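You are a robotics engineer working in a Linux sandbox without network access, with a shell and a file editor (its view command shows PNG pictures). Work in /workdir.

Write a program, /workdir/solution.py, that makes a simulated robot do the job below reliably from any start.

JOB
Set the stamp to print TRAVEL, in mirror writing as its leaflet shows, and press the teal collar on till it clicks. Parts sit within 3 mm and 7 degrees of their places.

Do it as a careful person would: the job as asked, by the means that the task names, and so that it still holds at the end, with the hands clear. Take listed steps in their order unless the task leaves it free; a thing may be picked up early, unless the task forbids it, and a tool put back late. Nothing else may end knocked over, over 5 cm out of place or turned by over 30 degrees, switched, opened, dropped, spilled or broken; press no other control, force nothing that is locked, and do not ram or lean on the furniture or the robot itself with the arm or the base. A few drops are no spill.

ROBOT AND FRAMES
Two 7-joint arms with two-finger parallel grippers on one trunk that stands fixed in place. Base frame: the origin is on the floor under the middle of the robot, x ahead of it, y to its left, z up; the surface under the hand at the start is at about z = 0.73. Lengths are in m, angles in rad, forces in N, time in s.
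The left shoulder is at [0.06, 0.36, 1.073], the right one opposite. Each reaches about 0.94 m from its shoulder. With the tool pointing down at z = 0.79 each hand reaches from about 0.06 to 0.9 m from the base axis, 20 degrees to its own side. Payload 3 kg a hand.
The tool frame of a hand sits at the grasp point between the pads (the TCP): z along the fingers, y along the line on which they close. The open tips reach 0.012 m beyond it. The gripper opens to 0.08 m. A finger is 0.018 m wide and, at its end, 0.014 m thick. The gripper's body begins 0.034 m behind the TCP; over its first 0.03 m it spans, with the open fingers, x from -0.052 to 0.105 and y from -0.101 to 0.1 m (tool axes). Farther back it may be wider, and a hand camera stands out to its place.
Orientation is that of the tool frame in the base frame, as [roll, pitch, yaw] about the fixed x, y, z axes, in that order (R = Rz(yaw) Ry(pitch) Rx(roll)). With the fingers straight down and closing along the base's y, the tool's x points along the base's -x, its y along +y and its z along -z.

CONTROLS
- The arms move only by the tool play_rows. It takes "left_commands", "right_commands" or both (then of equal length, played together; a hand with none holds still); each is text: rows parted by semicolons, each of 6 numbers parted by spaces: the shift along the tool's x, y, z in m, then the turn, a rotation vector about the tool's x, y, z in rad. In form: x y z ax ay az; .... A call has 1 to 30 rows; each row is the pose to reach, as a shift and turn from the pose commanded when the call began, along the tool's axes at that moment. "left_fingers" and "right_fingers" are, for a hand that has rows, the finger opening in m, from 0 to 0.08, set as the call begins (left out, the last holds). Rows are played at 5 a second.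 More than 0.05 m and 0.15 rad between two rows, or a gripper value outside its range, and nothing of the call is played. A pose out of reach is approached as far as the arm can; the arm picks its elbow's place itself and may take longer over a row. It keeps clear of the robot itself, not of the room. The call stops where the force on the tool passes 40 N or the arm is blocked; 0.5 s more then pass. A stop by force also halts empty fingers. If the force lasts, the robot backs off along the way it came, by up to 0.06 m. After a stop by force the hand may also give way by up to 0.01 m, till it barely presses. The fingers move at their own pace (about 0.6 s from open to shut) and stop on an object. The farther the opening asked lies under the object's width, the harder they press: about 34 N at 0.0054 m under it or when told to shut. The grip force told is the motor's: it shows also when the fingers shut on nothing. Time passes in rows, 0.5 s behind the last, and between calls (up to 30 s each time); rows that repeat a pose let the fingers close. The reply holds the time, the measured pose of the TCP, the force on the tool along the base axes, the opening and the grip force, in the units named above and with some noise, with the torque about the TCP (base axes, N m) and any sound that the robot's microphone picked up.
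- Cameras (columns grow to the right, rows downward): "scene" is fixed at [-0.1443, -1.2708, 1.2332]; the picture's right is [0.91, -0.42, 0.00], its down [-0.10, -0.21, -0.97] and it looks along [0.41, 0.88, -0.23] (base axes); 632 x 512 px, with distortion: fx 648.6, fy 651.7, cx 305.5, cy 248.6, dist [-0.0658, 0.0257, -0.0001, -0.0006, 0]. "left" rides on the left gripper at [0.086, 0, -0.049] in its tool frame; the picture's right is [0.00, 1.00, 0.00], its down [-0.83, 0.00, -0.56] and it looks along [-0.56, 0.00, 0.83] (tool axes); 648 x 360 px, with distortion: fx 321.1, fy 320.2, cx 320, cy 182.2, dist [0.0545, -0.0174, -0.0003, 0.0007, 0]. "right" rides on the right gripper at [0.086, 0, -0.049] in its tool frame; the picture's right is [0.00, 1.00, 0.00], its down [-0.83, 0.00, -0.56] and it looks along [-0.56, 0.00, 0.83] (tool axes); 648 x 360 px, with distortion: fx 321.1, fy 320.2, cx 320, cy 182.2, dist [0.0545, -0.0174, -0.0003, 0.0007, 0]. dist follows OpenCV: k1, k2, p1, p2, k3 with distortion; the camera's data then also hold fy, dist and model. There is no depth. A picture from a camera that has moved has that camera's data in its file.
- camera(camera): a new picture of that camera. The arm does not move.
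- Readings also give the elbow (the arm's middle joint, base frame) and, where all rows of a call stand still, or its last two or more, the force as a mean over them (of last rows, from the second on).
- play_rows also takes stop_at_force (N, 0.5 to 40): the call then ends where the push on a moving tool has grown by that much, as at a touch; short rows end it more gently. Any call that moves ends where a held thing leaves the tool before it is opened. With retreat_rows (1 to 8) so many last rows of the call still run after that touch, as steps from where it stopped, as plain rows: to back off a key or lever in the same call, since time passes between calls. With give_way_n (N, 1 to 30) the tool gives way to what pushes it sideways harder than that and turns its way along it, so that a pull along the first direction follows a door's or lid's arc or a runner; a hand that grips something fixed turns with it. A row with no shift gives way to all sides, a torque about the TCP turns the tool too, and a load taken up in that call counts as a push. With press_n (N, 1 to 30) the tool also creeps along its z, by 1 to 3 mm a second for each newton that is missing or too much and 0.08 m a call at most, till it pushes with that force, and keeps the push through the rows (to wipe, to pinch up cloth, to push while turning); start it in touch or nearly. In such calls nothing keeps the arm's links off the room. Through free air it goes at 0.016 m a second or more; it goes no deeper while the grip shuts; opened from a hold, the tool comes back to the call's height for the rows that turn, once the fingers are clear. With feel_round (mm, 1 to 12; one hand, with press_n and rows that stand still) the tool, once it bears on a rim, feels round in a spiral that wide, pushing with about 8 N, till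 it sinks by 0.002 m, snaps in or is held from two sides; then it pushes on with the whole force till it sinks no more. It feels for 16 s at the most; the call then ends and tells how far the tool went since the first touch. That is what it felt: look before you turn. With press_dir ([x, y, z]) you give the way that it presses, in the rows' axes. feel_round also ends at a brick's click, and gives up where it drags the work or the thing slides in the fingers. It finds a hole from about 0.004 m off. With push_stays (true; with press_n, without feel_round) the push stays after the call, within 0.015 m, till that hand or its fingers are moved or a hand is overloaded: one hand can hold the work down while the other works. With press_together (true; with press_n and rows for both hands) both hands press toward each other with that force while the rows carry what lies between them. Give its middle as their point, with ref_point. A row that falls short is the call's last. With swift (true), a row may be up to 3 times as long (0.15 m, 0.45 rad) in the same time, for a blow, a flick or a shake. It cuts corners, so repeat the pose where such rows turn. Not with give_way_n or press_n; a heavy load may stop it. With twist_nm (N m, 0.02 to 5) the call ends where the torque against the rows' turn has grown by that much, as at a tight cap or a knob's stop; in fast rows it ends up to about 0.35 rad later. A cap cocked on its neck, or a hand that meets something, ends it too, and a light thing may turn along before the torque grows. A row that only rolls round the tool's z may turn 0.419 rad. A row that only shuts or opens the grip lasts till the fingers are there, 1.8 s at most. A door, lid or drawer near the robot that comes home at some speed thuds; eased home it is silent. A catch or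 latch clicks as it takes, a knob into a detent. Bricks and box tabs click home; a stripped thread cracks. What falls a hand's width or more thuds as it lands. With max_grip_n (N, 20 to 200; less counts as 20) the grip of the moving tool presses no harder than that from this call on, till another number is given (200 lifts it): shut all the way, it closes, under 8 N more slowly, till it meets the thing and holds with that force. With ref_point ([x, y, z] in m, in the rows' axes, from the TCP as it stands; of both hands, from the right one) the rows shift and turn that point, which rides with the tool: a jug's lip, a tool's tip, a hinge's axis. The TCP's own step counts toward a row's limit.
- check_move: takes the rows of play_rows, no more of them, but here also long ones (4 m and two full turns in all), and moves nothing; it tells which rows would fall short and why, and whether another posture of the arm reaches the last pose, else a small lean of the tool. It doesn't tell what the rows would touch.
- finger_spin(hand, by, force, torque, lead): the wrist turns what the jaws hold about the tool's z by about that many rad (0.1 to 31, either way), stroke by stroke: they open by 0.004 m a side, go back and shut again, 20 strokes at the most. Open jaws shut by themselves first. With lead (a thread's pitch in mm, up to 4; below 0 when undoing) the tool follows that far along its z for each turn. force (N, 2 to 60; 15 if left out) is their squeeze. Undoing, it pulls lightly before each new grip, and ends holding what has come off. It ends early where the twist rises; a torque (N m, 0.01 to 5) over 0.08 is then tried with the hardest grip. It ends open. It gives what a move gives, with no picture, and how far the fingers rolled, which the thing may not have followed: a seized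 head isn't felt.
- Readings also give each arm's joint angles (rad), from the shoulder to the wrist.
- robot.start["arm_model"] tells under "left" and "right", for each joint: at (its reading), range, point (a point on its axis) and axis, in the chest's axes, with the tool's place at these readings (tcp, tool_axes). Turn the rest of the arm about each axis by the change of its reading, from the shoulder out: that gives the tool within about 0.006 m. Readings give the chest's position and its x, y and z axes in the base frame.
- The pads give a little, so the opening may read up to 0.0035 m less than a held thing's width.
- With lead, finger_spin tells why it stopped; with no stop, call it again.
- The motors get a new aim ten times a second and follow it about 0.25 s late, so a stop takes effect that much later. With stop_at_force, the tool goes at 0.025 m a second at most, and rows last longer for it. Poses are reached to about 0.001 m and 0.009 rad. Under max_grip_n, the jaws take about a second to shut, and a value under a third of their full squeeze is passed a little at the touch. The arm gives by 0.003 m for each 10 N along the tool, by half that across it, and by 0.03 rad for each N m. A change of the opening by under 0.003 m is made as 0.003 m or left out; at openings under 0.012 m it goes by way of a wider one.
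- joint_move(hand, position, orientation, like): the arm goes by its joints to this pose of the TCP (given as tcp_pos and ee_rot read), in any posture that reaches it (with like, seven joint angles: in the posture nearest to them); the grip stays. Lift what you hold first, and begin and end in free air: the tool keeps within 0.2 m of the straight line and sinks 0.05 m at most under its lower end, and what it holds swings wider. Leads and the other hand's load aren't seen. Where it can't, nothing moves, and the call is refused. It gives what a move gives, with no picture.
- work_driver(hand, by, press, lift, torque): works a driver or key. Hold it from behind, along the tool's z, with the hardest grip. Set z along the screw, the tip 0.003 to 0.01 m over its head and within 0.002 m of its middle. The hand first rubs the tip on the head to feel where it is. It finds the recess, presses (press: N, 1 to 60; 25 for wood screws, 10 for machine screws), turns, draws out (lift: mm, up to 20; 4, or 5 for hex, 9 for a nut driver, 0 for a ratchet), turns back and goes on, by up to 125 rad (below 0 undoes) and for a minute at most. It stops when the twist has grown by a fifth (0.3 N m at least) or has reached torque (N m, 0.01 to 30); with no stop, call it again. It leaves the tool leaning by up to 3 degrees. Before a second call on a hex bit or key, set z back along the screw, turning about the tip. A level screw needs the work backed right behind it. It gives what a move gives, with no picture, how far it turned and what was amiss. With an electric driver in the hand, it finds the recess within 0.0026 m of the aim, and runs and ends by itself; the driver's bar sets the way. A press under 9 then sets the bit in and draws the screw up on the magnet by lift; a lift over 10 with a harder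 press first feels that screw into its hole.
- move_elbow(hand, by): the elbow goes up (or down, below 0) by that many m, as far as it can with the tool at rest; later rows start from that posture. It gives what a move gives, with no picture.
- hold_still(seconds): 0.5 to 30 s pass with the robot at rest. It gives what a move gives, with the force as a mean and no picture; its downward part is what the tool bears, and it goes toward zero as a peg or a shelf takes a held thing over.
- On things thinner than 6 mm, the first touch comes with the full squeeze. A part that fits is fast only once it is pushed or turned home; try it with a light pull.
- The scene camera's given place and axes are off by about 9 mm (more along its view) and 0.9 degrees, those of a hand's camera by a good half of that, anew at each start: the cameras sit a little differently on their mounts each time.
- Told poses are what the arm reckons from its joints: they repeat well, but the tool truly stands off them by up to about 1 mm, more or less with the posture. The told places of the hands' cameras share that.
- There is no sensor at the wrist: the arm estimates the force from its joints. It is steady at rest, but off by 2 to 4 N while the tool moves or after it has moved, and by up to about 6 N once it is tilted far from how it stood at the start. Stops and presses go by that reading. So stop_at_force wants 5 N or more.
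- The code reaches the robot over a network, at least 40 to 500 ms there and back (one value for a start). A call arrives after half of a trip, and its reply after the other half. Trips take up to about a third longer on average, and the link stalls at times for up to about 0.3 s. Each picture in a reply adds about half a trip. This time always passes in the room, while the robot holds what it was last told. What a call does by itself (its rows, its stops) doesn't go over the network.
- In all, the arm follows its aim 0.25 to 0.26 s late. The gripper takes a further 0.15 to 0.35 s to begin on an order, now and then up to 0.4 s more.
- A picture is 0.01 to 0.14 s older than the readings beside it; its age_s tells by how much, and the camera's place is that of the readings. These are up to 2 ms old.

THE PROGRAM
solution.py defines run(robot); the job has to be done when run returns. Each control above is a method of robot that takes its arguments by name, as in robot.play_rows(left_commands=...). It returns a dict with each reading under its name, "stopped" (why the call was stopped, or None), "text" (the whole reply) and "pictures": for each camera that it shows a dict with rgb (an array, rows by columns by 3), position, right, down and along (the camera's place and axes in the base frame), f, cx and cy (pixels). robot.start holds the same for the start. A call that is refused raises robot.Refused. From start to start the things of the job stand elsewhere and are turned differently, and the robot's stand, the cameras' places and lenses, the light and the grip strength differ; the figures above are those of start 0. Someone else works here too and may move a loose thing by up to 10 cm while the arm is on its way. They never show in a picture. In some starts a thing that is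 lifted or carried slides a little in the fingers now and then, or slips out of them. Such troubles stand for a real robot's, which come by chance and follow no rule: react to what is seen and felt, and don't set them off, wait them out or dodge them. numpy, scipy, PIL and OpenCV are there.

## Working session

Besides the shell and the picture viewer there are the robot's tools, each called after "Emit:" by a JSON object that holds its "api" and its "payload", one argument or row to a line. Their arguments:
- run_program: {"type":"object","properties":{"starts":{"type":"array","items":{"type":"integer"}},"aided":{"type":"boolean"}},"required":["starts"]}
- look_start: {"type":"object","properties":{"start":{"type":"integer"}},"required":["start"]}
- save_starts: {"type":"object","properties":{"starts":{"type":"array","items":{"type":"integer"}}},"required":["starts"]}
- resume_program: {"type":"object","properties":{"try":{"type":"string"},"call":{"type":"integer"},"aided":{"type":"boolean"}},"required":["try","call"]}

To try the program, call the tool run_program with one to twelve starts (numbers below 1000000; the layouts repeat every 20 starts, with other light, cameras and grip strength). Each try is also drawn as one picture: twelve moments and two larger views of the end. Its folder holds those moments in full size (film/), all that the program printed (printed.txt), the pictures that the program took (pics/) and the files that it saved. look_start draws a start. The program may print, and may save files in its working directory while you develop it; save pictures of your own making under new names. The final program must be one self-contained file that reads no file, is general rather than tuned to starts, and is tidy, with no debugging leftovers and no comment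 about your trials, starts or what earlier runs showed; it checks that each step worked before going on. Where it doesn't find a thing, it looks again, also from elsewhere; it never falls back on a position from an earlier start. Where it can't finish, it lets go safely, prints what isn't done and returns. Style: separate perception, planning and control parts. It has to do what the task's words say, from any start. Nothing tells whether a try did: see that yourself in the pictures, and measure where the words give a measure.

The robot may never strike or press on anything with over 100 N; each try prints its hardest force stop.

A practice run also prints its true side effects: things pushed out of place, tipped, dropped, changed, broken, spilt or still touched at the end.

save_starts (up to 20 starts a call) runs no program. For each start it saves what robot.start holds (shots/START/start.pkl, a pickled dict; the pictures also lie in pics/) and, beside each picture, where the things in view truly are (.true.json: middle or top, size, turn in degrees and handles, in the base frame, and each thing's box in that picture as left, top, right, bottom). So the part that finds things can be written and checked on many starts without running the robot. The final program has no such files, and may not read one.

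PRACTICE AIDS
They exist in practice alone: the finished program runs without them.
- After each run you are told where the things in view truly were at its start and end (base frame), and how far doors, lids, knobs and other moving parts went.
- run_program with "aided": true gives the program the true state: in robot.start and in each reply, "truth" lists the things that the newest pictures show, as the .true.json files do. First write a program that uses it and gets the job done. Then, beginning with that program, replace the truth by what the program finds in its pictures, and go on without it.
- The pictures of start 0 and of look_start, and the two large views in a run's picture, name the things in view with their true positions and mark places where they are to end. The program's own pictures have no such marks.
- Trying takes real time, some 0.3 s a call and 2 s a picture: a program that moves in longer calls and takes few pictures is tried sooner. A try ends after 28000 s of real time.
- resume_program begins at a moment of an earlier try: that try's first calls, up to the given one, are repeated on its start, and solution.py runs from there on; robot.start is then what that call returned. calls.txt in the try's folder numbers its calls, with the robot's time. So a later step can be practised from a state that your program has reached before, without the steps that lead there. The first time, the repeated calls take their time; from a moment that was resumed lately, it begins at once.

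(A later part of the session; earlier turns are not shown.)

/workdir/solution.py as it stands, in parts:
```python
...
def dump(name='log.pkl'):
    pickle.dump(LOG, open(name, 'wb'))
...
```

View /workdir/tmp/a.png

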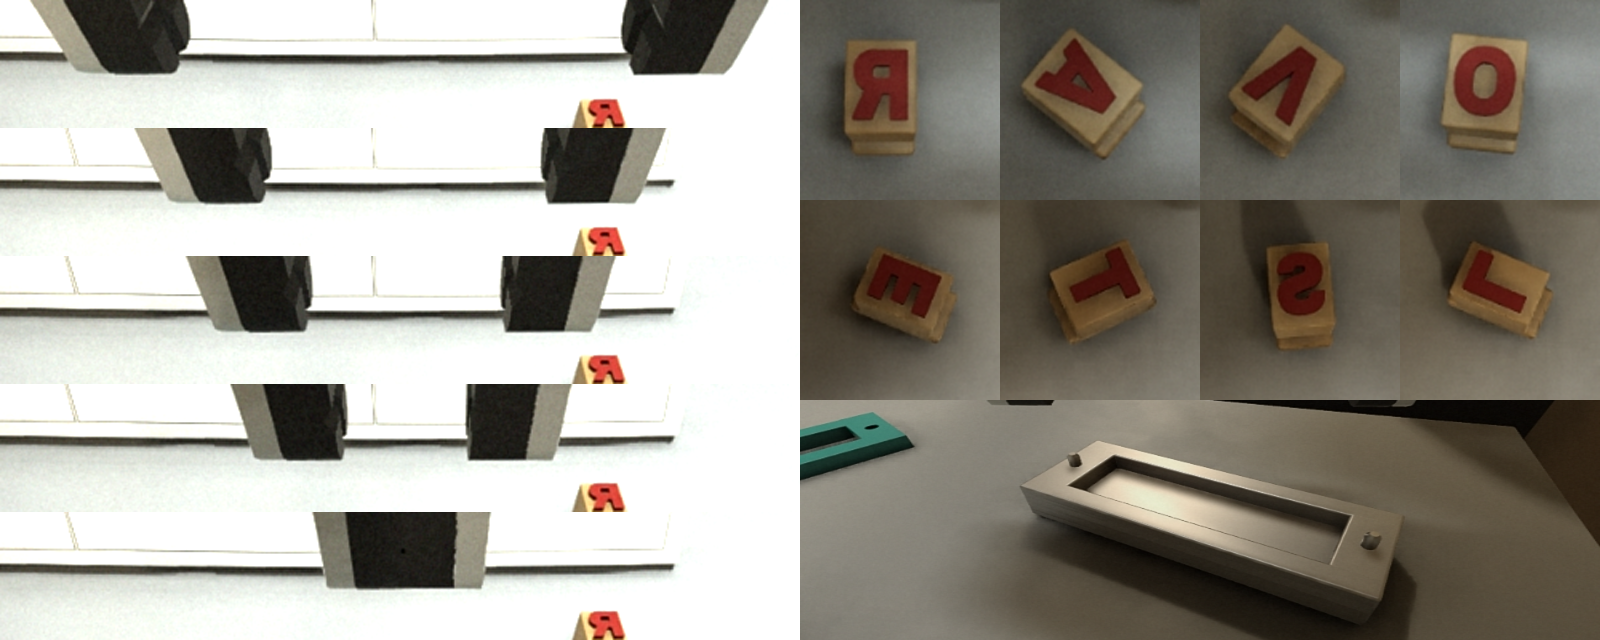

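```bash
cd /workdir; mkdir -p src; cat > src/a_geom.py <<'E'
import itertools
import math
import re

import cv2
import numpy as np
from scipy.optimize import minimize
from scipy.spatial.transform import Rotation

MM = 0.001
DEG = math.pi / 180


# ======================================================================
# Geometry
# ======================================================================

def pose(position=(0, 0, 0), rotation=None):
    """A 4 x 4 rigid transform."""
    result = np.eye(4)
    result[:3, 3] = position
    if rotation is not None:
        result[:3, :3] = rotation
    return result


def turn(vector):
    """The transform that turns by a rotation vector."""
    return pose(rotation=Rotation.from_rotvec(np.array(vector, float)).as_matrix())


def upright(x, y, z, yaw):
    return pose((x, y, z)) @ turn((0, 0, yaw))


def from_twist(twist):
    return pose(twist[:3]) @ turn(twist[3:])


def to_twist(transform):
    return np.r_[transform[:3, 3], Rotation.from_matrix(transform[:3, :3]).as_rotvec()]


def inverse(transform):
    back = transform[:3, :3].T
    return pose(-back @ transform[:3, 3], back)


def carry(transform, points):
    return np.asarray(points, float) @ transform[:3, :3].T + transform[:3, 3]


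def yaw_of(transform):
    return math.atan2(transform[1, 0], transform[0, 0])


def tilt_of(transform):
    return math.acos(min(1.0, max(-1.0, transform[2, 2])))


def wrap(angle, period=2 * math.pi):
    return (angle + period / 2) % period - period / 2


def unit(vectors):
    return vectors / np.maximum(np.linalg.norm(vectors, axis=-1, keepdims=True), 1e-12)


def apart(first, second):
    """The level distance between two poses."""
    return float(np.linalg.norm(first[:2, 3] - second[:2, 3]))
E
cat > src/b_shapes.py <<'E'


# ======================================================================
# What the parts look like (figures in mm)
# ======================================================================

NOTHING, METAL, WOOD, RED, TEAL, FINGER = range(6)

WORD = "TRAVEL"
TABLE_Z = 0.73

HOLDER_SIZE = (136.0, 48.0, 20.0)
POCKET_SIZE = (102.0, 30.0, 6.0)
PIN_X, PIN_RADIUS, PIN_TOP = 60.0, 2.5, 27.0
COLLAR_SIZE = (136.0, 46.0, 9.0)
WINDOW_SIZE = (103.0, 23.5)
HOLE_RADIUS = 3.2
FOOT_DEPTH, FOOT_HEIGHT = 28.0, 6.0
BODY_DEPTH, BODY_HEIGHT = 22.0, 26.0
BLOCK_HEIGHT = 28.0
BLOCK_WIDTH = {"T": 17.0, "R": 16.0, "A": 18.0, "V": 18.0, "E": 15.0, "L": 15.0, "O": 18.0, "S": 16.0}

#GLYPHS

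GLYPH_CELL, GLYPH_SPAN = 0.1, 16.0


def draw_glyph(outlines):
    """The letter as a square mask that reaches GLYPH_SPAN to each side."""
    size = int(round(2 * GLYPH_SPAN / GLYPH_CELL)) + 1
    mask = np.zeros((size, size), np.uint8)
    corners = [np.round((np.reshape(line, (-1, 2)) + GLYPH_SPAN) / GLYPH_CELL).astype(np.int32)
               for line in outlines]
    cv2.fillPoly(mask, corners, 1)
    return mask


def along_outline(corners, height, spacing):
    """Points and directions spread along a closed level outline."""
    corners = np.reshape(corners, (-1, 2))
    sides = np.roll(corners, -1, axis=0) - corners
    lengths = np.linalg.norm(sides, axis=1)
    starts = np.cumsum(lengths) - lengths
    places = np.arange(spacing / 2, lengths.sum(), spacing)
    side = np.searchsorted(starts, places) - 1
    directions = unit(sides)[side]
    points = corners[side] + directions * (places - starts[side])[:, None]
    return np.c_[points, np.full(len(points), height)], np.c_[directions, np.zeros(len(points))]


def circle(x, radius):
    angles = np.linspace(0, 2 * math.pi, 24, endpoint=False)
    return np.c_[x + radius * np.cos(angles), radius * np.sin(angles)]


class Shape:
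    """A solid made of boxes (x0, x1, y0, y1, z0, z1), with points along its edges."""

    def __init__(self, material, boxes, spacing=None, studs=(), lines=(), glyph=None):
        self.material = material
        boxes = np.array(boxes, float).reshape(-1, 3, 2)
        solids = np.concatenate([boxes, np.array(studs, float).reshape(-1, 3, 2)]) * MM
        self.low, self.high = solids[:, :, 0], solids[:, :, 1]
        self.middle = (self.low.min(0) + self.high.max(0)) / 2
        self.radius = np.linalg.norm(self.high.max(0) - self.middle) + 2 * MM
        self.glyph = None if glyph is None else draw_glyph(glyph)
        if spacing:
            edges = [self._box_edges(boxes, spacing), *lines]
            for outline, height in itertools.product(glyph or (), (BODY_HEIGHT, BLOCK_HEIGHT)):
                edges.append(along_outline(outline, height, spacing))
            self.points = np.concatenate([points for points, _ in edges]) * MM
            self.directions = np.concatenate([directions for _, directions in edges])

    @staticmethod
    def _box_edges(boxes, spacing):
        """Points on those edges of the boxes that are also edges of their union."""
        found = {}
        for box, axis in itertools.product(boxes, range(3)):
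            across = [other for other in range(3) if other != axis]
            count = max(1, int((box[axis, 1] - box[axis, 0]) / spacing))
            for place, corner in itertools.product(np.linspace(*box[axis], count + 2)[1:-1],
                                                   itertools.product(*box[across])):
                point = np.zeros(3)
                point[axis], point[across] = place, corner
                probes = np.tile(point, (4, 1))
                probes[:, across] += 0.05 * np.array([(1, 1), (1, -1), (-1, 1), (-1, -1)])
                inside = ((probes[:, None] > boxes[:, :, 0]) & (probes[:, None] < boxes[:, :, 1])).all(2).any(1)
                if inside.sum() % 2:
                    found[tuple(point.round(2))] = np.eye(3)[axis]
        return np.array(list(found)), np.array(list(found.values()))

    def cast(self, origin, rays):
        """How far rays (in the shape's frame) go till they meet it, and what they meet."""
        rays = np.where(np.abs(rays) < 1e-9, 1e-9, rays)
        first = (self.low - origin) / rays[:, None]
        second = (self.high - origin) / rays[:, None]
        enter, leave = np.minimum(first, second).max(2), np.maximum(first, second).min(2)
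        distance = np.where((enter < leave) & (enter > 0), enter, np.inf).min(1)
        material = np.full(len(rays), self.material)
        if self.glyph is not None:
            for height in np.linspace(BODY_HEIGHT, BLOCK_HEIGHT, 6) * MM:
                reach = (height - origin[2]) / rays[:, 2]
                cells = ((origin[:2] + rays[:, :2] * reach[:, None]) / MM + GLYPH_SPAN) / GLYPH_CELL
                cells = np.clip(np.round(cells), 0, len(self.glyph) - 1).astype(int)
                hit = (self.glyph[cells[:, 1], cells[:, 0]] > 0) & (reach > 0) & (reach < distance + 1e-6)
                distance[hit], material[hit] = reach[hit], RED
        return distance, material


def frame_boxes(outer, inner, bottom, top):
    x, y, inner_x, inner_y = outer[0] / 2, outer[1] / 2, inner[0] / 2, inner[1] / 2
    return [(-x, x, inner_y, y, bottom, top), (-x, x, -y, -inner_y, bottom, top),
            (inner_x, x, -inner_y, inner_y, bottom, top), (-x, -inner_x, -inner_y, inner_y, bottom, top)]


def centred_box(length, depth, bottom, top, x=0.0):
    return (x - length / 2, x + length / 2, -depth / 2, depth / 2, bottom, top)


def block_shape(letter):
    width = BLOCK_WIDTH[letter]
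    boxes = [centred_box(width, FOOT_DEPTH, 0, FOOT_HEIGHT), centred_box(width, BODY_DEPTH, FOOT_HEIGHT, BODY_HEIGHT)]
    return Shape(WOOD, boxes, spacing=1.0, glyph=GLYPHS.get(letter))


def fingers_shape(opening):
    """The fingers in the tool's frame, a little larger than they are."""
    gap = opening / MM / 2 - 1.0
    return Shape(FINGER, [(-11, 11, gap, gap + 20, -8, 14), (-11, 11, -gap - 20, -gap, -8, 14),
                          (-16, 16, gap + 3, gap + 60, -40, -2), (-16, 16, -gap - 60, -gap - 3, -40, -2)])


POCKET_FLOOR = HOLDER_SIZE[2] - POCKET_SIZE[2]
HOLDER = Shape(METAL, frame_boxes(HOLDER_SIZE, POCKET_SIZE, 0, HOLDER_SIZE[2])
               + [centred_box(*POCKET_SIZE[:2], 0, POCKET_FLOOR)], spacing=2.0,
               studs=[centred_box(2 * PIN_RADIUS, 2 * PIN_RADIUS, HOLDER_SIZE[2], PIN_TOP, x)
                      for x in (-PIN_X, PIN_X)])
COLLAR = Shape(TEAL, frame_boxes(COLLAR_SIZE, WINDOW_SIZE, 0, COLLAR_SIZE[2]), spacing=1.5,
               lines=[along_outline(circle(x, HOLE_RADIUS), COLLAR_SIZE[2], 1.0) for x in (-PIN_X, PIN_X)])
BLOCKS = {letter: block_shape(letter) for letter in BLOCK_WIDTH}


class Body:
    """A shape at a pose in the base frame."""

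    def __init__(self, name, shape, place):
        self.name, self.shape, self.pose = name, shape, place

    @property
    def middle(self):
        return carry(self.pose, self.shape.middle)

    def moved(self, place):
        return Body(self.name, self.shape, place)
E
cat > src/c_view.py <<'E'


# ======================================================================
# Perception: pictures, and fitting shapes to their edges
# ======================================================================

class Eye:
    """A hand camera; `correction` leads from its told pose to its true one."""

    def __init__(self):
        self.correction = np.eye(4)


def camera_pose(picture):
    axes = np.column_stack([picture["right"], picture["down"], picture["along"]])
    return pose(picture["position"], Rotation.from_matrix(axes).as_matrix())


def sample(image, pixels):
    """Bilinear samples of an image at a grid of (column, row) places."""
    pixels = np.asarray(pixels, np.float32)
    return cv2.remap(image, pixels[..., 0], pixels[..., 1], cv2.INTER_LINEAR, borderMode=cv2.BORDER_REPLICATE)


def tint(colours, material):
    """How strongly colours lean toward that of a material, whatever their brightness."""
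    red, green, blue = np.moveaxis(np.log(colours + 6.0), -1, 0)
    if material == RED:
        return red - green
    if material == WOOD:
        return red - blue
    return green - red


class View:
    """One picture of a hand camera, with the tool's pose and opening as it was taken."""

    def __init__(self, picture, eye, tool, opening):
        self.eye, self.tool, self.told = eye, tool, camera_pose(picture)
        self.fingers = Body("fingers", fingers_shape(opening), tool)
        self.focal = np.array([picture["f"], picture.get("fy", picture["f"])], float)
        self.centre = np.array([picture["cx"], picture["cy"]], float)
        self.distortion = np.array(picture.get("dist", np.zeros(5)), float)
        self.colours = cv2.GaussianBlur(np.asarray(picture["rgb"], np.float32), (0, 0), 0.6)
        self.size = np.array(self.colours.shape[1::-1])

    @property
    def pose(self):
        return self.told @ self.eye.correction

    @property
    def origin(self):
        return self.pose[:3, 3]

    def project(self, points):
        """Pixels of base-frame points; those far out of view come out as (-1000, -1000)."""
        local = carry(inverse(self.pose), points)
        depth = np.maximum(local[..., 2], 1e-6)
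        x, y = local[..., 0] / depth, local[..., 1] / depth
        wide = x * x + y * y > 2.2
        x, y = np.where(wide, 0, x), np.where(wide, 0, y)
        k1, k2, p1, p2, k3 = self.distortion
        r2 = x * x + y * y
        radial = 1 + r2 * (k1 + r2 * (k2 + r2 * k3))
        bent = np.stack([x * radial + 2 * p1 * x * y + p2 * (r2 + 2 * x * x),
                         y * radial + p1 * (r2 + 2 * y * y) + 2 * p2 * x * y], axis=-1)
        return np.where(wide[..., None], -1000.0, bent * self.focal + self.centre)

    def rays(self, pixels):
        """Unit base-frame directions through pixels."""
        matrix = np.array([[self.focal[0], 0, self.centre[0]], [0, self.focal[1], self.centre[1]], [0, 0, 1]])
        flat = cv2.undistortPoints(np.array(pixels, float).reshape(-1, 1, 2), matrix, self.distortion)[:, 0]
        return unit(np.c_[flat, np.ones(len(flat))]) @ self.pose[:3, :3].T

    def on_level(self, pixels, height):
        """Where the rays through pixels meet a level plane."""
        rays = self.rays(pixels)
        return self.origin + rays * ((height - self.origin[2]) / np.minimum(rays[:, 2], -1e-3))[:, None]

    def within(self, pixels, margin=2.0):
        return ((pixels >= margin) & (pixels <= self.size - 1 - margin)).all(-1)

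    def cast(self, rays, bodies):
        """The distance and the material of what rays meet first among bodies and the fingers."""
        nearest, material = np.full(len(rays), np.inf), np.full(len(rays), NOTHING)
        origin = self.origin
        for body in [*bodies, self.fingers]:
            toward = body.middle - origin
            near = np.flatnonzero(toward @ toward - (rays @ toward) ** 2 < body.shape.radius ** 2)
            if len(near):
                distance, met = body.shape.cast(carry(inverse(body.pose), origin), rays[near] @ body.pose[:3, :3])
                closer = distance < nearest[near]
                nearest[near[closer]], material[near[closer]] = distance[closer], met[closer]
        return nearest, material


class Matches:
    """The visible edge points of one body in one view, and where the picture has those edges."""

    STEP = 0.5

    def __init__(self, view, body, others, reach):
        """Edges are sought up to `reach` (m) from where the body's pose puts them."""
        self.view, self.body = view, body
        self.weights = np.zeros(0)
        points = carry(body.pose, body.shape.points)
        pixels = view.project(points)
        ahead = view.project(points + MM * body.shape.directions @ body.pose[:3, :3].T) - pixels
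        distance = np.linalg.norm(points - view.origin, axis=1)
        scale = view.focal[0] * MM / distance
        index = np.flatnonzero(view.within(pixels, 4) & (np.linalg.norm(ahead, axis=1) > 0.25 * scale))
        if len(index) < 8:
            return
        tangents = unit(ahead[index])
        normals = np.c_[-tangents[:, 1], tangents[:, 0]]
        usable, contrast, sign = self._sides(pixels[index], normals, distance[index], [body, *others])
        if usable.sum() < 8:
            return
        index = index[usable]
        self.local, self.normals, self.contrast = body.shape.points[index], normals[usable], contrast[usable]
        span = float(np.clip(reach / MM * np.median(scale[index]), 1.5, 24))
        offsets, self.weights = self._search(pixels[index], tangents[usable], sign[usable], span)
        self.found = pixels[index] + self.normals * offsets[:, None]

    def _sides(self, pixels, normals, distance, bodies):
        """Which points show as an edge, the material that tells it, and on which side that lies."""
        steps = np.array([-1.5, -0.3, 0.3, 1.5])
        probes = pixels[:, None] + steps[None, :, None] * normals[:, None]
        met, material = (part.reshape(-1, 4) for part in self.view.cast(self.view.rays(probes), bodies))
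        own = self.body.shape.material
        clear = met[:, 1:3].max(1) > distance - 0.6 * MM
        clear &= met[:, 1:3].min(1) > distance - 2.5 * MM
        clear &= (material != FINGER).all(1)
        contrast, sign = np.full(len(pixels), NOTHING), np.zeros(len(pixels))
        if own != METAL:
            covers = {WOOD: (material == WOOD) | (material == RED), RED: material == RED, TEAL: material == TEAL}
            for kind in (TEAL,) if own == TEAL else (WOOD, RED):
                for side, pattern in ((1, (True, True, False, False)), (-1, (False, False, True, True))):
                    fits = (covers[kind] == pattern).all(1)
                    contrast[fits], sign[fits] = kind, side
        crease = np.isin(material, (NOTHING, own)).all(1) if own == METAL else (material == TEAL).all(1) & (own == TEAL)
        return clear & (crease | (contrast != NOTHING)), contrast, sign

    def _search(self, pixels, tangents, sign, span):
        """The offset of the likeliest edge across each point, and how plain it is (0 to 1)."""
        pad = 4
        count = int(math.ceil(span / self.STEP)) + 1
        offsets = np.arange(-count - pad, count + pad + 1) * self.STEP
        line = pixels[:, None] + offsets[None, :, None] * self.normals[:, None]
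        width = (-2, -1, 0, 1, 2) if self.body.shape.material == METAL else (-0.7, 0, 0.7)
        colours = np.mean([sample(self.view.colours, line + shift * tangents[:, None]) for shift in width], axis=0)
        before, after = colours[:, :-2 * pad], colours[:, 2 * pad:]
        slope = np.linalg.norm(colours[:, pad + 1:1 - pad] - colours[:, pad - 1:-1 - pad], axis=2)
        plain = np.minimum(slope / (np.linalg.norm(before + after, axis=2) / 2 + 30) / 0.06, 1.5)
        for kind in (WOOD, RED, TEAL):
            rows = self.contrast == kind
            change = (tint(before[rows], kind) - tint(after[rows], kind)) * sign[rows, None]
            plain[rows] *= np.clip((change - 0.08) / 0.25, 0, 1.3)
        offsets = offsets[pad:-pad]
        peak = np.zeros(slope.shape, bool)
        peak[:, 1:-1] = (slope[:, 1:-1] >= slope[:, :-2]) & (slope[:, 1:-1] > slope[:, 2:])
        merit = peak * plain * slope ** 0.3 * np.exp(-0.5 * (offsets / span) ** 2)
        rows, best = np.arange(len(pixels)), np.clip(merit.argmax(1), 1, len(offsets) - 2)
        left, mid, right = (slope[rows, best + shift] for shift in (-1, 0, 1))
        fine = np.clip(0.5 * (left - right) / np.minimum(left - 2 * mid + right, -1e-6), -0.5, 0.5)
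        weights = np.clip((plain[rows, best] - 0.15) / 0.6, 0, 1) * peak[rows, best]
        return offsets[best] + fine * self.STEP, weights

    def misses(self):
        """How far (pixels) the model's edges lie from those found."""
        return np.sum((self.view.project(carry(self.body.pose, self.local)) - self.found) * self.normals, axis=1)

    def slopes(self):
        """How the misses change with a twist of the body and with one of the camera."""
        points = carry(self.body.pose, self.local)
        pixels = self.view.project(points)
        gradient = np.stack([np.sum((self.view.project(points + step) - pixels) * self.normals, axis=1)
                             for step in 1e-5 * np.eye(3)], axis=1) / 1e-5
        on_body, on_camera = gradient @ self.body.pose[:3, :3], gradient @ self.view.pose[:3, :3]
        seen = carry(inverse(self.view.pose), points)
        return np.c_[on_body, np.cross(self.local, on_body)], -np.c_[on_camera, np.cross(seen, on_camera)]

    def agreement(self):
        """How many points have a plain edge where the model has one."""
        return float(np.sum((self.weights > 0.3) & (np.abs(self.misses()) < 1.0)))


ON_TABLE = np.array([0.05, 0.05, 0.3 * MM, 0.002, 0.002, 1.0])
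MOUNT_PLAY = np.array([5 * MM] * 3 + [0.5 * DEG] * 3)


def fit(bodies, views, play=ON_TABLE, others=(), reaches=(3, 1.5, 0.8, 0.6), eye=None):
    """Move bodies (and, if given, the eye's correction) till their edges lie on those in the views.

    `play` is how far each body may be from its pose, along and about its own axes. Returns for
    each body the share of its visible edge points that agree with the pictures, and their number.
    """
    firsts = [body.pose for body in bodies]
    count = 6 * len(bodies) + 6
    groups = []
    for reach in reaches:
        groups = [(number, Matches(view, body, [other for other in (*bodies, *others) if other is not body], reach * MM))
                  for view in views for number, body in enumerate(bodies)]
        groups = [(number, matches) for number, matches in groups if len(matches.weights)]
        for tolerance in (max(0.6, 1.5 * reach), max(0.6, reach), 0.6):
            stiffness = np.r_[np.tile(play, len(bodies)), MOUNT_PLAY if eye else np.full(6, 1e-9)] ** -2.0
            drift = [to_twist(inverse(first) @ body.pose) for first, body in zip(firsts, bodies)]
            drift = np.concatenate(drift + [to_twist(eye.correction) if eye else np.zeros(6)])
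            normal, pull = np.diag(stiffness), -stiffness * drift
            for number, matches in groups:
                misses, slopes = matches.misses(), np.hstack(matches.slopes())
                weights = matches.weights / (1 + (misses / tolerance) ** 2) * 0.5
                slots = np.r_[6 * number:6 * number + 6, count - 6:count]
                normal[np.ix_(slots, slots)] += slopes.T @ (slopes * weights[:, None])
                pull[slots] -= slopes.T @ (weights * misses)
            step = np.linalg.solve(normal, pull)
            for number, body in enumerate(bodies):
                body.pose = body.pose @ from_twist(step[6 * number:6 * number + 6])
            if eye:
                eye.correction = eye.correction @ from_twist(step[-6:])
    totals = np.zeros((len(bodies), 2))
    for number, matches in groups:
        totals[number] += matches.agreement(), len(matches.weights)
    return [(agreeing / max(visible, 1), int(visible)) for agreeing, visible in totals]
E
echo 'GLYPHS = {}' > src/glyphs.py
cat > build.py <<'E'
import sys,glob
def source(parts=None):
    out=''
    for f in sorted(glob.glob('/workdir/src/[a-z]_*.py')):
        if parts and f.split('/')[-1][0] not in parts: continue
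        out+=open(f).read()
    return out.replace('#GLYPHS\n',open('/workdir/src/glyphs.py').read())
if __name__=='__main__':
    s=source()
    for f in sys.argv[1:]: s+='\n\n'+open(f).read()
    open('/workdir/solution.py','w').write(s)
    compile(s,'solution.py','exec')
E
cat > dev/off.py <<'E'
import sys,pickle,json,glob,os,time
sys.path.insert(0,'/workdir')
import build
open('/workdir/tmp/lib.py','w').write(build.source())
sys.path.insert(0,'/workdir/tmp')
from lib import *
import lib
np.set_printoptions(precision=2,suppress=True,linewidth=200)
def nominal(hand):
    a=np.array([-0.562,0,0.827]);a/=np.linalg.norm(a);r=np.array([0,1.,0])
    return pose({'left':(0.0863,-0.0004,-0.0489),'right':(0.0848,-0.0024,-0.0493)}[hand],np.c_[r,np.cross(a,r),a])
def truth_bodies(truth):
    B={}
    for t in truth:
        n=t['name'];c=t['centre'];P=upright(c[0],c[1],t['foot_top_z'][0],t['yaw']*DEG)
        if n=='type holder':B['holder']=Body('holder',HOLDER,P)
        elif n=='locking collar':B['collar']=Body('collar',COLLAR,P)
        elif n.startswith('letter'):l=n[7].upper();B[l]=Body(l,BLOCKS[l],P)
    return B
def overlay(view,bodies,scale=3,reach=0.8,crop=None,gain=1.3,others=()):
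    im=cv2.resize(np.clip(view.colours[:,:,::-1]*gain,0,255).astype('u1'),None,fx=scale,fy=scale,interpolation=cv2.INTER_CUBIC)
    for b in bodies:
        m=Matches(view,b,[o for o in [*bodies,*others] if o is not b],reach*MM)
        if not len(m.weights):continue
        px=view.project(carry(b.pose,m.local));ms=m.misses()
        for p,w,e in zip(px,m.weights,ms):
            q=tuple(np.round(((p+.5)*scale-.5)).astype(int))
            cv2.circle(im,q,1,(0,255,0) if w>.3 and abs(e)<1 else (255,0,255),-1)
    if crop is not None:
        c=view.project(np.array(crop[0]))*scale;x0=int(np.clip(c[0]-crop[1]/2,0,im.shape[1]-crop[1]));y0=int(np.clip(c[1]-crop[2]/2,0,im.shape[0]-crop[2]))
        im=im[y0:y0+crop[2],x0:x0+crop[1]]
    return im[::-1,::-1].copy()
def tile(ims,cols,out):
    ims=list(ims)
    H=max(i.shape[0] for i in ims);W=max(i.shape[1] for i in ims)
    ims=[cv2.copyMakeBorder(i,0,H-i.shape[0],0,W-i.shape[1],0) for i in ims]
    while len(ims)%cols: ims.append(np.zeros_like(ims[0]))
    cv2.imwrite(out,np.vstack([np.hstack(ims[i:i+cols]) for i in range(0,len(ims),cols)]))
E
cat > dev/meas.py <<'E'
from off import *
L=pickle.load(open('runs/002_start0/log.pkl','rb'))[:15]+pickle.load(open('runs/003_start0/log.pkl','rb'))[9:]
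eyes={h:Eye() for h in('left','right')};V={'left':[],'right':[]}
for r in L:
    for h,p in r['pictures'].items():
        V[h].append(View(p,eyes[h],camera_pose(p)@inverse(nominal(h)),0.08))
W={}
for h in V:
    B=truth_bodies(L[0]['truth']);T={k:b.pose for k,b in B.items()}
    names='holder E T S L'.split() if h=='left' else 'collar R A V O'.split()
    bs=[B[n] for n in names]
    t=time.time()
    for k in range(2):
        q=fit(bs,V[h],eye=eyes[h],reaches=(8,6,4,3,2,1.5,1,.6,.6) if k==0 else (1,.6,.6))
    print(h,time.time()-t,to_twist(eyes[h].correction)*1000)
    for b,s in zip(bs,q): print(b.name,np.round(s,2),to_twist(inverse(T[b.name])@b.pose)*1000)
    W[h]=bs
pickle.dump(({h:e.correction for h,e in eyes.items()},{h:{b.name:b.pose for b in bs} for h,bs in W.items()}),open('tmp/cal0.pkl','wb'))
if __name__=='__main__':
  tile([overlay(V['left'][i],W['left'],2.5,crop=(W['left'][0].middle,900,400)) for i in (0,1,2)]+[overlay(V['right'][i],W['right'],2.5,crop=(W['right'][k].middle,900,400)) for i,k in ((0,0),(1,0),(3,1))],2,'tmp/a.png')
E
PYTHONPATH=dev python3 dev/meas.py
```

```text
Traceback (most recent call last):
  File "/workdir/dev/meas.py", line 1, in <module>
    from off import *
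  File "/workdir/dev/off.py", line 6, in <module>
    from lib import *
  File "/workdir/tmp/lib.py", line 5, in <module>
    import cv2
ModuleNotFoundError: No module named 'cv2'
```

View /workdir/tmp/a.png

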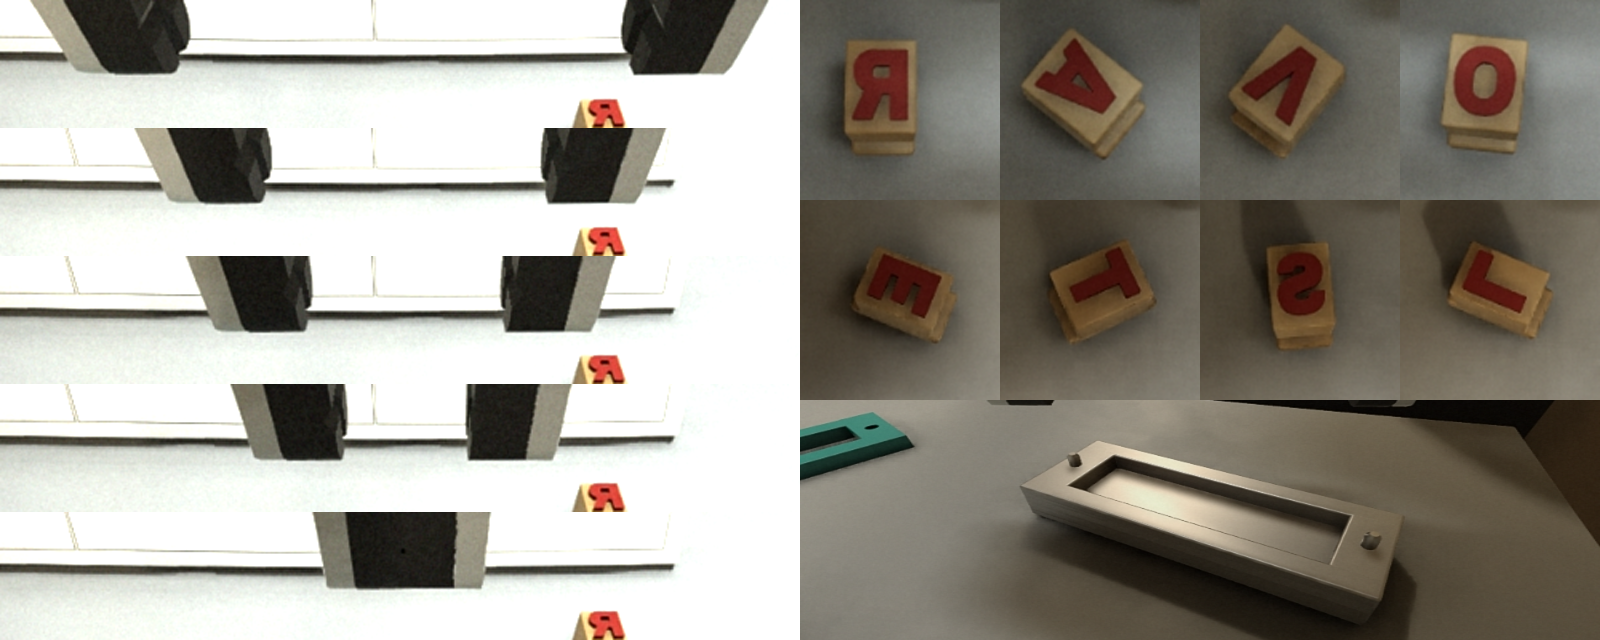

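```bash
cd /workdir; python3 dev/meas.py
```

```text
left 4.0759992599487305 [  0.22  -5.7  -11.65 -11.81  -5.21  -1.29]
holder [   0.68 5289.  ] [-0.34  0.25 -0.16 -3.33  0.12 -4.12]
E [   0.84 1558.  ] [ 0.63 -0.28 -0.16  0.07 -1.87 -3.58]
T [   0.77 2565.  ] [-0.7  -0.11 -0.09  1.77  5.92  0.41]
S [   0.72 2359.  ] [-0.32  0.06  0.13  3.31  1.59  2.15]
L [   0.79 1426.  ] [ -0.28  -0.88   0.01  -0.14   4.54 -13.15]
right 1.9089820384979248 [-1.37 -4.17  2.82  2.5  -4.84 -6.67]
collar [   0.78 2159.  ] [-1.12  0.71 -0.88  2.24  0.45  4.82]
R [   0.64 1433.  ] [ 0.07 -0.57  0.5   1.54 -0.65 20.17]
A [   0.52 1299.  ] [ 0.46 -0.3  -0.03 -0.82  0.77  7.59]
V [  0.56 419.  ] [-0.01 -0.49  0.67 -1.2  -1.73 -1.27]
O [  0.6 714. ] [  0.97   0.62  -0.75   0.41  -0.33 -12.65]
```

View /workdir/tmp/a.png

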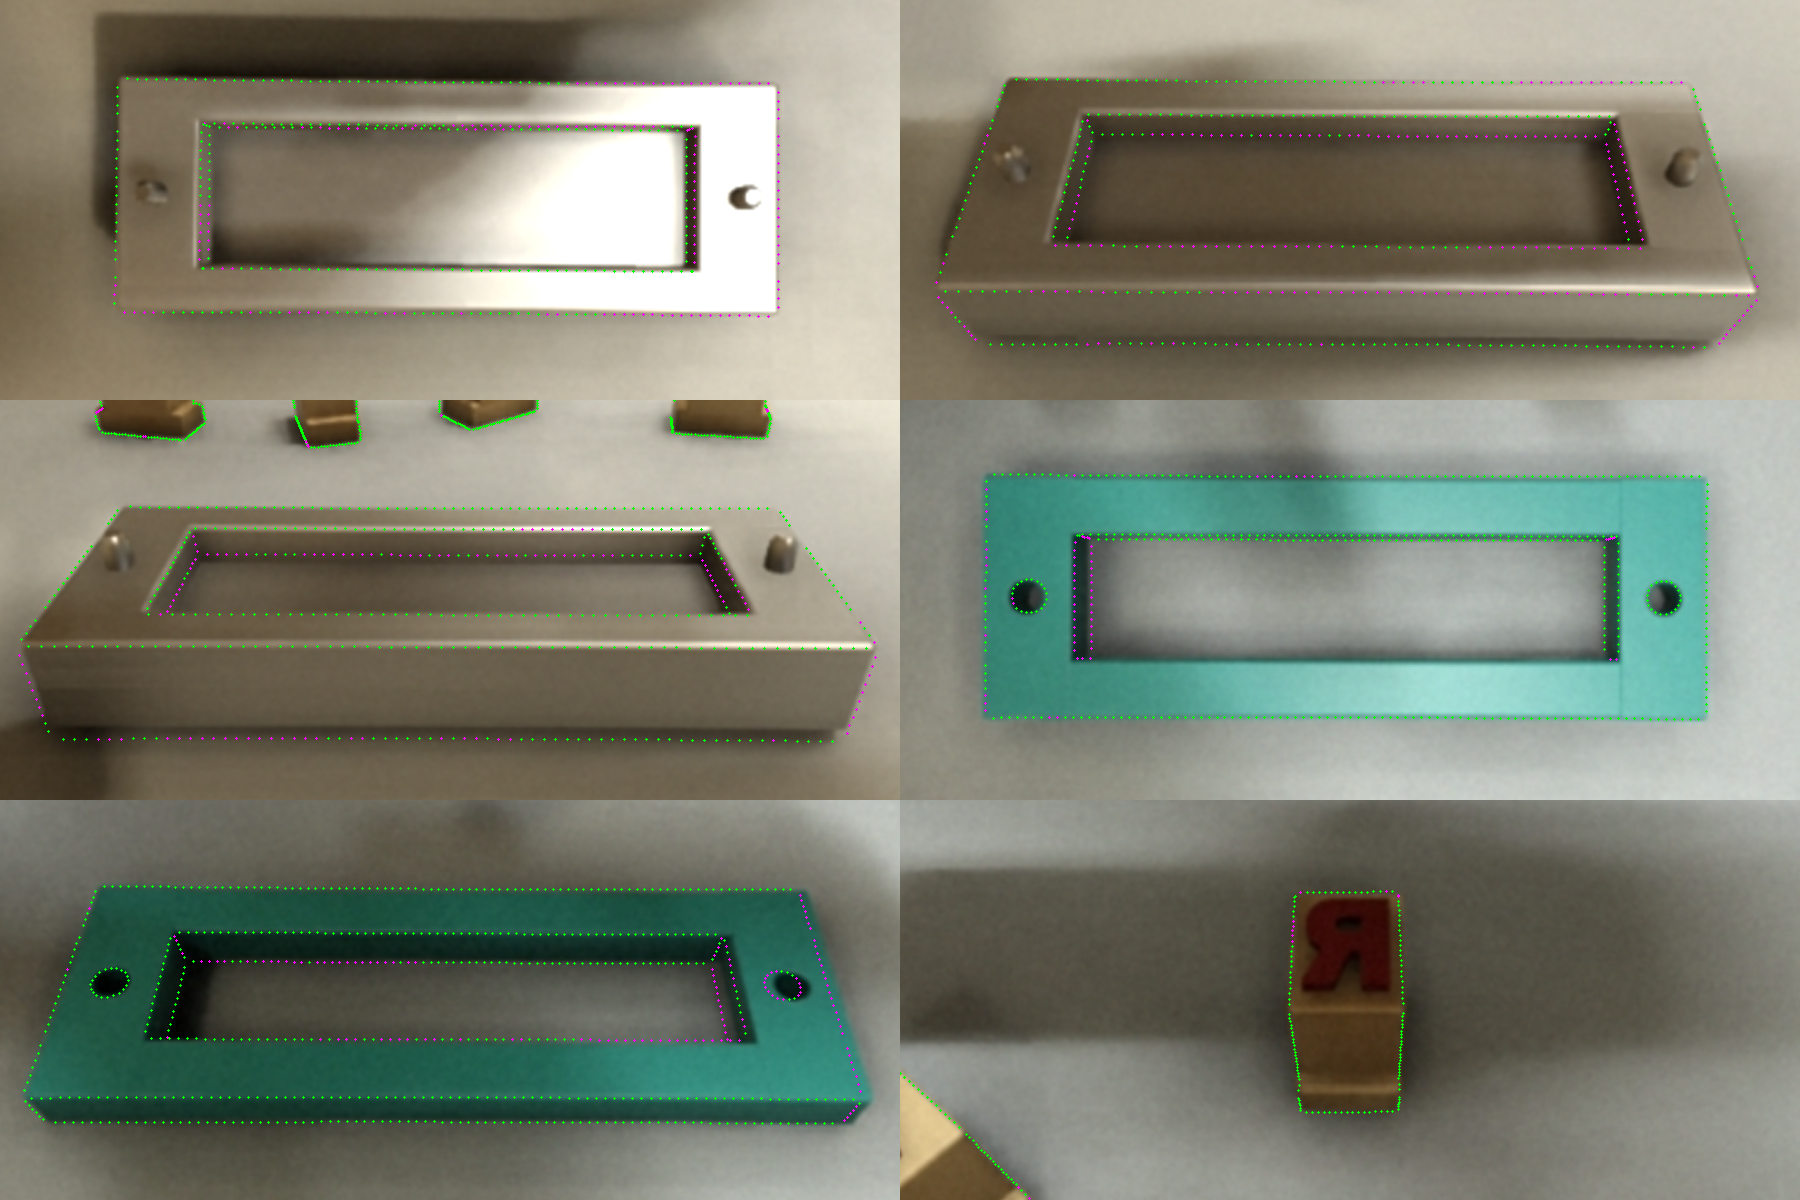

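```bash
cd /workdir; cat > dev/ba.py <<'E'
from off import *
def ba(V,W,eyes,intr=True,dims=True,vs=(0.4e-3,0.0015),iters=6,show=True):
    """V: hand->views, W: hand->bodies"""
    keys={};val={}
    def slot(k,sig):
        if k not in keys: keys[k]=(len(keys),sig);val[k]=0.
        return keys[k][0]
    for h in V:
        for v in V[h]:
            v.told0=getattr(v,'told0',v.told.copy())
    shapes={b.shape for h in W for b in W[h]}
    for s in shapes:
        if not hasattr(s,'p0'): s.p0=s.points.copy()
    def dimkey(b,ax,c):
        c=round(abs(c)*1000,2)
        if c==0: return None
        if b.shape.material==WOOD: return ('w',b.name) if ax==0 else ('blk',ax,c)
        return (b.name,ax,c)
    def apply_dims():
        for h in W:
            for b in W[h]:
                s=b.shape;s.points=s.p0.copy()
                if not hasattr(s,'low0'): s.low0,s.high0=s.low.copy(),s.high.copy()
                for arr,a0 in((s.low,s.low0),(s.high,s.high0)):
                    for i in range(len(a0)):
                        for ax in range(3): arr[i,ax]=a0[i,ax]+np.sign(a0[i,ax])*val.get(dimkey(b,ax,a0[i,ax]),0)
                s.keys=[]
                faces=[set(np.round(np.abs(np.r_[s.low0[:,ax],s.high0[:,ax]]),6)) for ax in range(3)]
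                for i,(p,d) in enumerate(zip(s.p0,s.directions)):
                    ks=[]
                    straight=np.abs(d).max()>0.99999 and all(round(abs(p[ax]),6) in faces[ax] for ax in range(3) if abs(d[ax])<.5)
                    for ax in range(3):
                        if abs(d[ax])<1e-6 and (straight or ax==2):
                            k=dimkey(b,ax,p[ax])
                            if k: ks.append((k,ax,np.sign(p[ax])));s.points[i,ax]+=np.sign(p[ax])*val.get(k,0)
                    if not straight and b.name=='collar':
                        ks.append((('holex',),0,np.sign(p[0])));s.points[i,0]+=np.sign(p[0])*val.get(('holex',),0)
                    s.keys.append(ks)
                s.index={tuple(p):i for i,p in enumerate(s.points)}
    for it in range(iters):
        apply_dims()
        rows=[];per={}
        for h in V:
            for vi,v in enumerate(V[h]):
                for b in W[h]:
                    m=Matches(v,b,[o for o in W[h] if o is not b],(1.5 if it<2 else .8)*MM)
                    if not len(m.weights):continue
                    e=m.misses();Jb,Jc=m.slopes();w=m.weights/(1+(e/(1.2 if it<2 else .6))**2)*.5
                    cols=[slot((h,b.name,i),ON_TABLE[i]) for i in range(6)]+[slot((h,'eye',i),1.) for i in range(6)]+[slot((h,'v',vi,i),vs[i//3]) for i in range(6)]
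                    J=[Jb,Jc,Jc]
                    if intr:
                        n=(m.found-v.centre)/v.focal;r2=(n**2).sum(1)
                        J.append(np.c_[(m.normals*n).sum(1),m.normals[:,0]*n[:,0],m.normals,(m.normals*n).sum(1)*r2*v.focal[0]])
                        cols+=[slot((h,'K',i),s) for i,s in enumerate((5,2,5,5,.03))]
                    if dims:
                        D={}
                        for r,p in enumerate(m.local):
                            for k,ax,sg in b.shape.keys[b.shape.index[tuple(p)]]:
                                D.setdefault(k,np.zeros(len(e)))[r]=Jb[r,ax]*sg
                        for k,c in D.items(): cols.append(slot(k,1e-6 if k in(('collar',0,68.),) else 2e-3));J.append(c[:,None])
                    rows.append((cols,np.hstack(J),e,w));per.setdefault(b.name,[]).append((e[m.weights>.3],len(e)))
        n=len(keys);sig=np.array([s for _,s in keys.values()]);x=np.array(list(val.values()))
        A=np.diag(sig**-2.);g=-x*sig**-2.
        for c,J,e,w in rows: A[np.ix_(c,c)]+=J.T@(J*w[:,None]);g[c]-=J.T@(w*e)
        st=np.linalg.solve(A,g)
        d={k:st[i] for k,(i,_) in keys.items()}
        for k in d: val[k]+=d[k]
        for h in V:
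            eyes[h].correction=eyes[h].correction@from_twist(np.array([d[(h,'eye',i)] for i in range(6)]))
            for b in W[h]: b.pose=b.pose@from_twist(np.array([d.get((h,b.name,i),0) for i in range(6)]))
            for vi,v in enumerate(V[h]):
                v.told=v.told0@from_twist(np.array([val.get((h,'v',vi,i),0) for i in range(6)]))
                if intr:
                    k=[d[(h,'K',i)] for i in range(5)]
                    v.focal=v.focal+[k[0]+k[1],k[0]];v.centre=v.centre+k[2:4];v.distortion[0]+=k[4]
    apply_dims()
    if show:
        sd=np.sqrt(np.diag(np.linalg.inv(A)))
        for n,p in per.items():
            e=np.concatenate([a for a,_ in p]);print(n,'med',np.median(np.abs(e)).round(2),'agree',round((np.abs(e)<1).sum()/sum(b for _,b in p),2),end='; ')
        print()
        for h in V:
            print(h,'eye',to_twist(eyes[h].correction)*1000, 'K',[round(val.get((h,'K',i),0),3) for i in range(5)])
            print('  view rms',np.array([[val.get((h,'v',vi,i),0) for i in range(6)] for vi in range(len(V[h]))]).std(0)*1000)
        for k,(i,_) in keys.items():
            if k[0] not in V: print(k,round(val[k]*1000,2),'+-',round(sd[i]*1000,2),end='; ')
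        print()
    return val
if __name__=='__main__':
    L=pickle.load(open('runs/002_start0/log.pkl','rb'))[:15]+pickle.load(open('runs/003_start0/log.pkl','rb'))[9:]
    E,P=pickle.load(open('tmp/cal0.pkl','rb'))
    eyes={h:Eye() for h in E};V={'left':[],'right':[]}
    for h in E: eyes[h].correction=E[h]
    for r in L:
        for h,p in r['pictures'].items(): V[h].append(View(p,eyes[h],camera_pose(p)@inverse(nominal(h)),0.08))
    S={'holder':HOLDER,'collar':COLLAR,**BLOCKS}
    W={h:[Body(n,S[n],p) for n,p in P[h].items()] for h in P}
    ba(V,W,eyes,intr=int(sys.argv[1]),iters=9)
    pickle.dump((V,{h:{b.name:b.pose for b in bs} for h,bs in W.items()}),open('tmp/ba.pkl','wb'))
E
python3 dev/ba.py 1; python3 dev/ba.py 0
```

```text
holder med 0.36 agree 0.82; E med 0.23 agree 0.88; T med 0.21 agree 0.91; S med 0.22 agree 0.9; L med 0.25 agree 0.91; collar med 0.18 agree 0.98; A med 0.24 agree 0.89; R med 0.27 agree 0.88; O med 0.15 agree 0.85; V med 0.19 agree 0.95; 
left eye [ -0.04  -5.94 -11.13  -9.06  -4.38  -0.62] K [np.float64(0.704), np.float64(-0.46), np.float64(-0.313), np.float64(-1.258), np.float64(0.002)]
  view rms [0.15 0.16 0.23 0.54 0.53 0.63]
right eye [-1.67 -5.9   3.7   0.19 -8.29 -3.76] K [np.float64(0.109), np.float64(-0.231), np.float64(-1.29), np.float64(-2.078), np.float64(-0.001)]
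  view rms [0.32 0.15 0.23 0.57 1.11 0.68]
('holder', 1, np.float64(24.0)) -0.28 +- 0.04; ('holder', 2, np.float64(20.0)) 0.12 +- 0.1; ('holder', 1, np.float64(15.0)) -0.31 +- 0.03; ('holder', 0, np.float64(68.0)) -0.44 +- 0.09; ('holder', 0, np.float64(51.0)) 0.13 +- 0.08; ('holder', 2, np.float64(14.0)) -1.93 +- 0.11; ('blk', 1, np.float64(14.0)) -0.22 +- 0.03; ('blk', 2, np.float64(6.0)) 1.01 +- 0.1; ('w', 'E') -0.06 +- 0.04; ('blk', 1, np.float64(11.0)) -0.19 +- 0.02; ('blk', 2, np.float64(26.0)) -0.66 +- 0.07; ('w', 'T') -0.28 +- 0.03; ('w', 'S') -0.2 +- 0.03; ('w', 'L') -0.17 +- 0.03; ('collar', 1, np.float64(23.0)) -0.1 +- 0.05; ('collar', 2, np.float64(9.0)) -0.78 +- 0.07; ('collar', 1, np.float64(11.75)) 0.23 +- 0.05; ('collar', 0, np.float64(68.0)) 0.0 +- 0.0; ('collar', 0, np.float64(51.5)) 0.16 +- 0.07; ('holex',) 0.02 +- 0.09; ('w', 'A') -0.12 +- 0.03; ('w', 'R') 0.04 +- 0.03; ('w', 'O') -0.2 +- 0.08; ('w', 'V') -0.32 +- 0.06; 
holder med 0.36 agree 0.83; E med 0.23 agree 0.88; T med 0.2 agree 0.91; S med 0.23 agree 0.9; L med 0.24 agree 0.92; collar med 0.18 agree 0.98; A med 0.23 agree 0.89; R med 0.28 agree 0.89; O med 0.16 agree 0.85; V med 0.19 agree 0.95; 
left eye [  0.09  -5.53 -11.14 -10.56  -4.3   -0.7 ] K [0, 0, 0, 0, 0]
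  view rms [0.14 0.16 0.23 0.55 0.52 0.66]
right eye [-1.32 -5.49  3.54 -3.22 -6.99 -4.07] K [0, 0, 0, 0, 0]
  view rms [0.32 0.15 0.24 0.63 1.1  0.63]
('holder', 1, np.float64(24.0)) -0.26 +- 0.04; ('holder', 2, np.float64(20.0)) 0.24 +- 0.09; ('holder', 1, np.float64(15.0)) -0.32 +- 0.03; ('holder', 0, np.float64(68.0)) -0.44 +- 0.08; ('holder', 0, np.float64(51.0)) 0.14 +- 0.07; ('holder', 2, np.float64(14.0)) -1.85 +- 0.11; ('blk', 1, np.float64(14.0)) -0.2 +- 0.03; ('blk', 2, np.float64(6.0)) 1.05 +- 0.1; ('w', 'E') -0.05 +- 0.04; ('blk', 1, np.float64(11.0)) -0.18 +- 0.02; ('blk', 2, np.float64(26.0)) -0.54 +- 0.05; ('w', 'T') -0.27 +- 0.03; ('w', 'S') -0.19 +- 0.03; ('w', 'L') -0.16 +- 0.03; ('collar', 1, np.float64(23.0)) -0.1 +- 0.04; ('collar', 2, np.float64(9.0)) -0.73 +- 0.07; ('collar', 1, np.float64(11.75)) 0.23 +- 0.04; ('collar', 0, np.float64(68.0)) 0.0 +- 0.0; ('collar', 0, np.float64(51.5)) 0.18 +- 0.07; ('holex',) 0.03 +- 0.09; ('w', 'A') -0.13 +- 0.03; ('w', 'R') 0.03 +- 0.03; ('w', 'O') -0.24 +- 0.08; ('w', 'V') -0.31 +- 0.06; 
```

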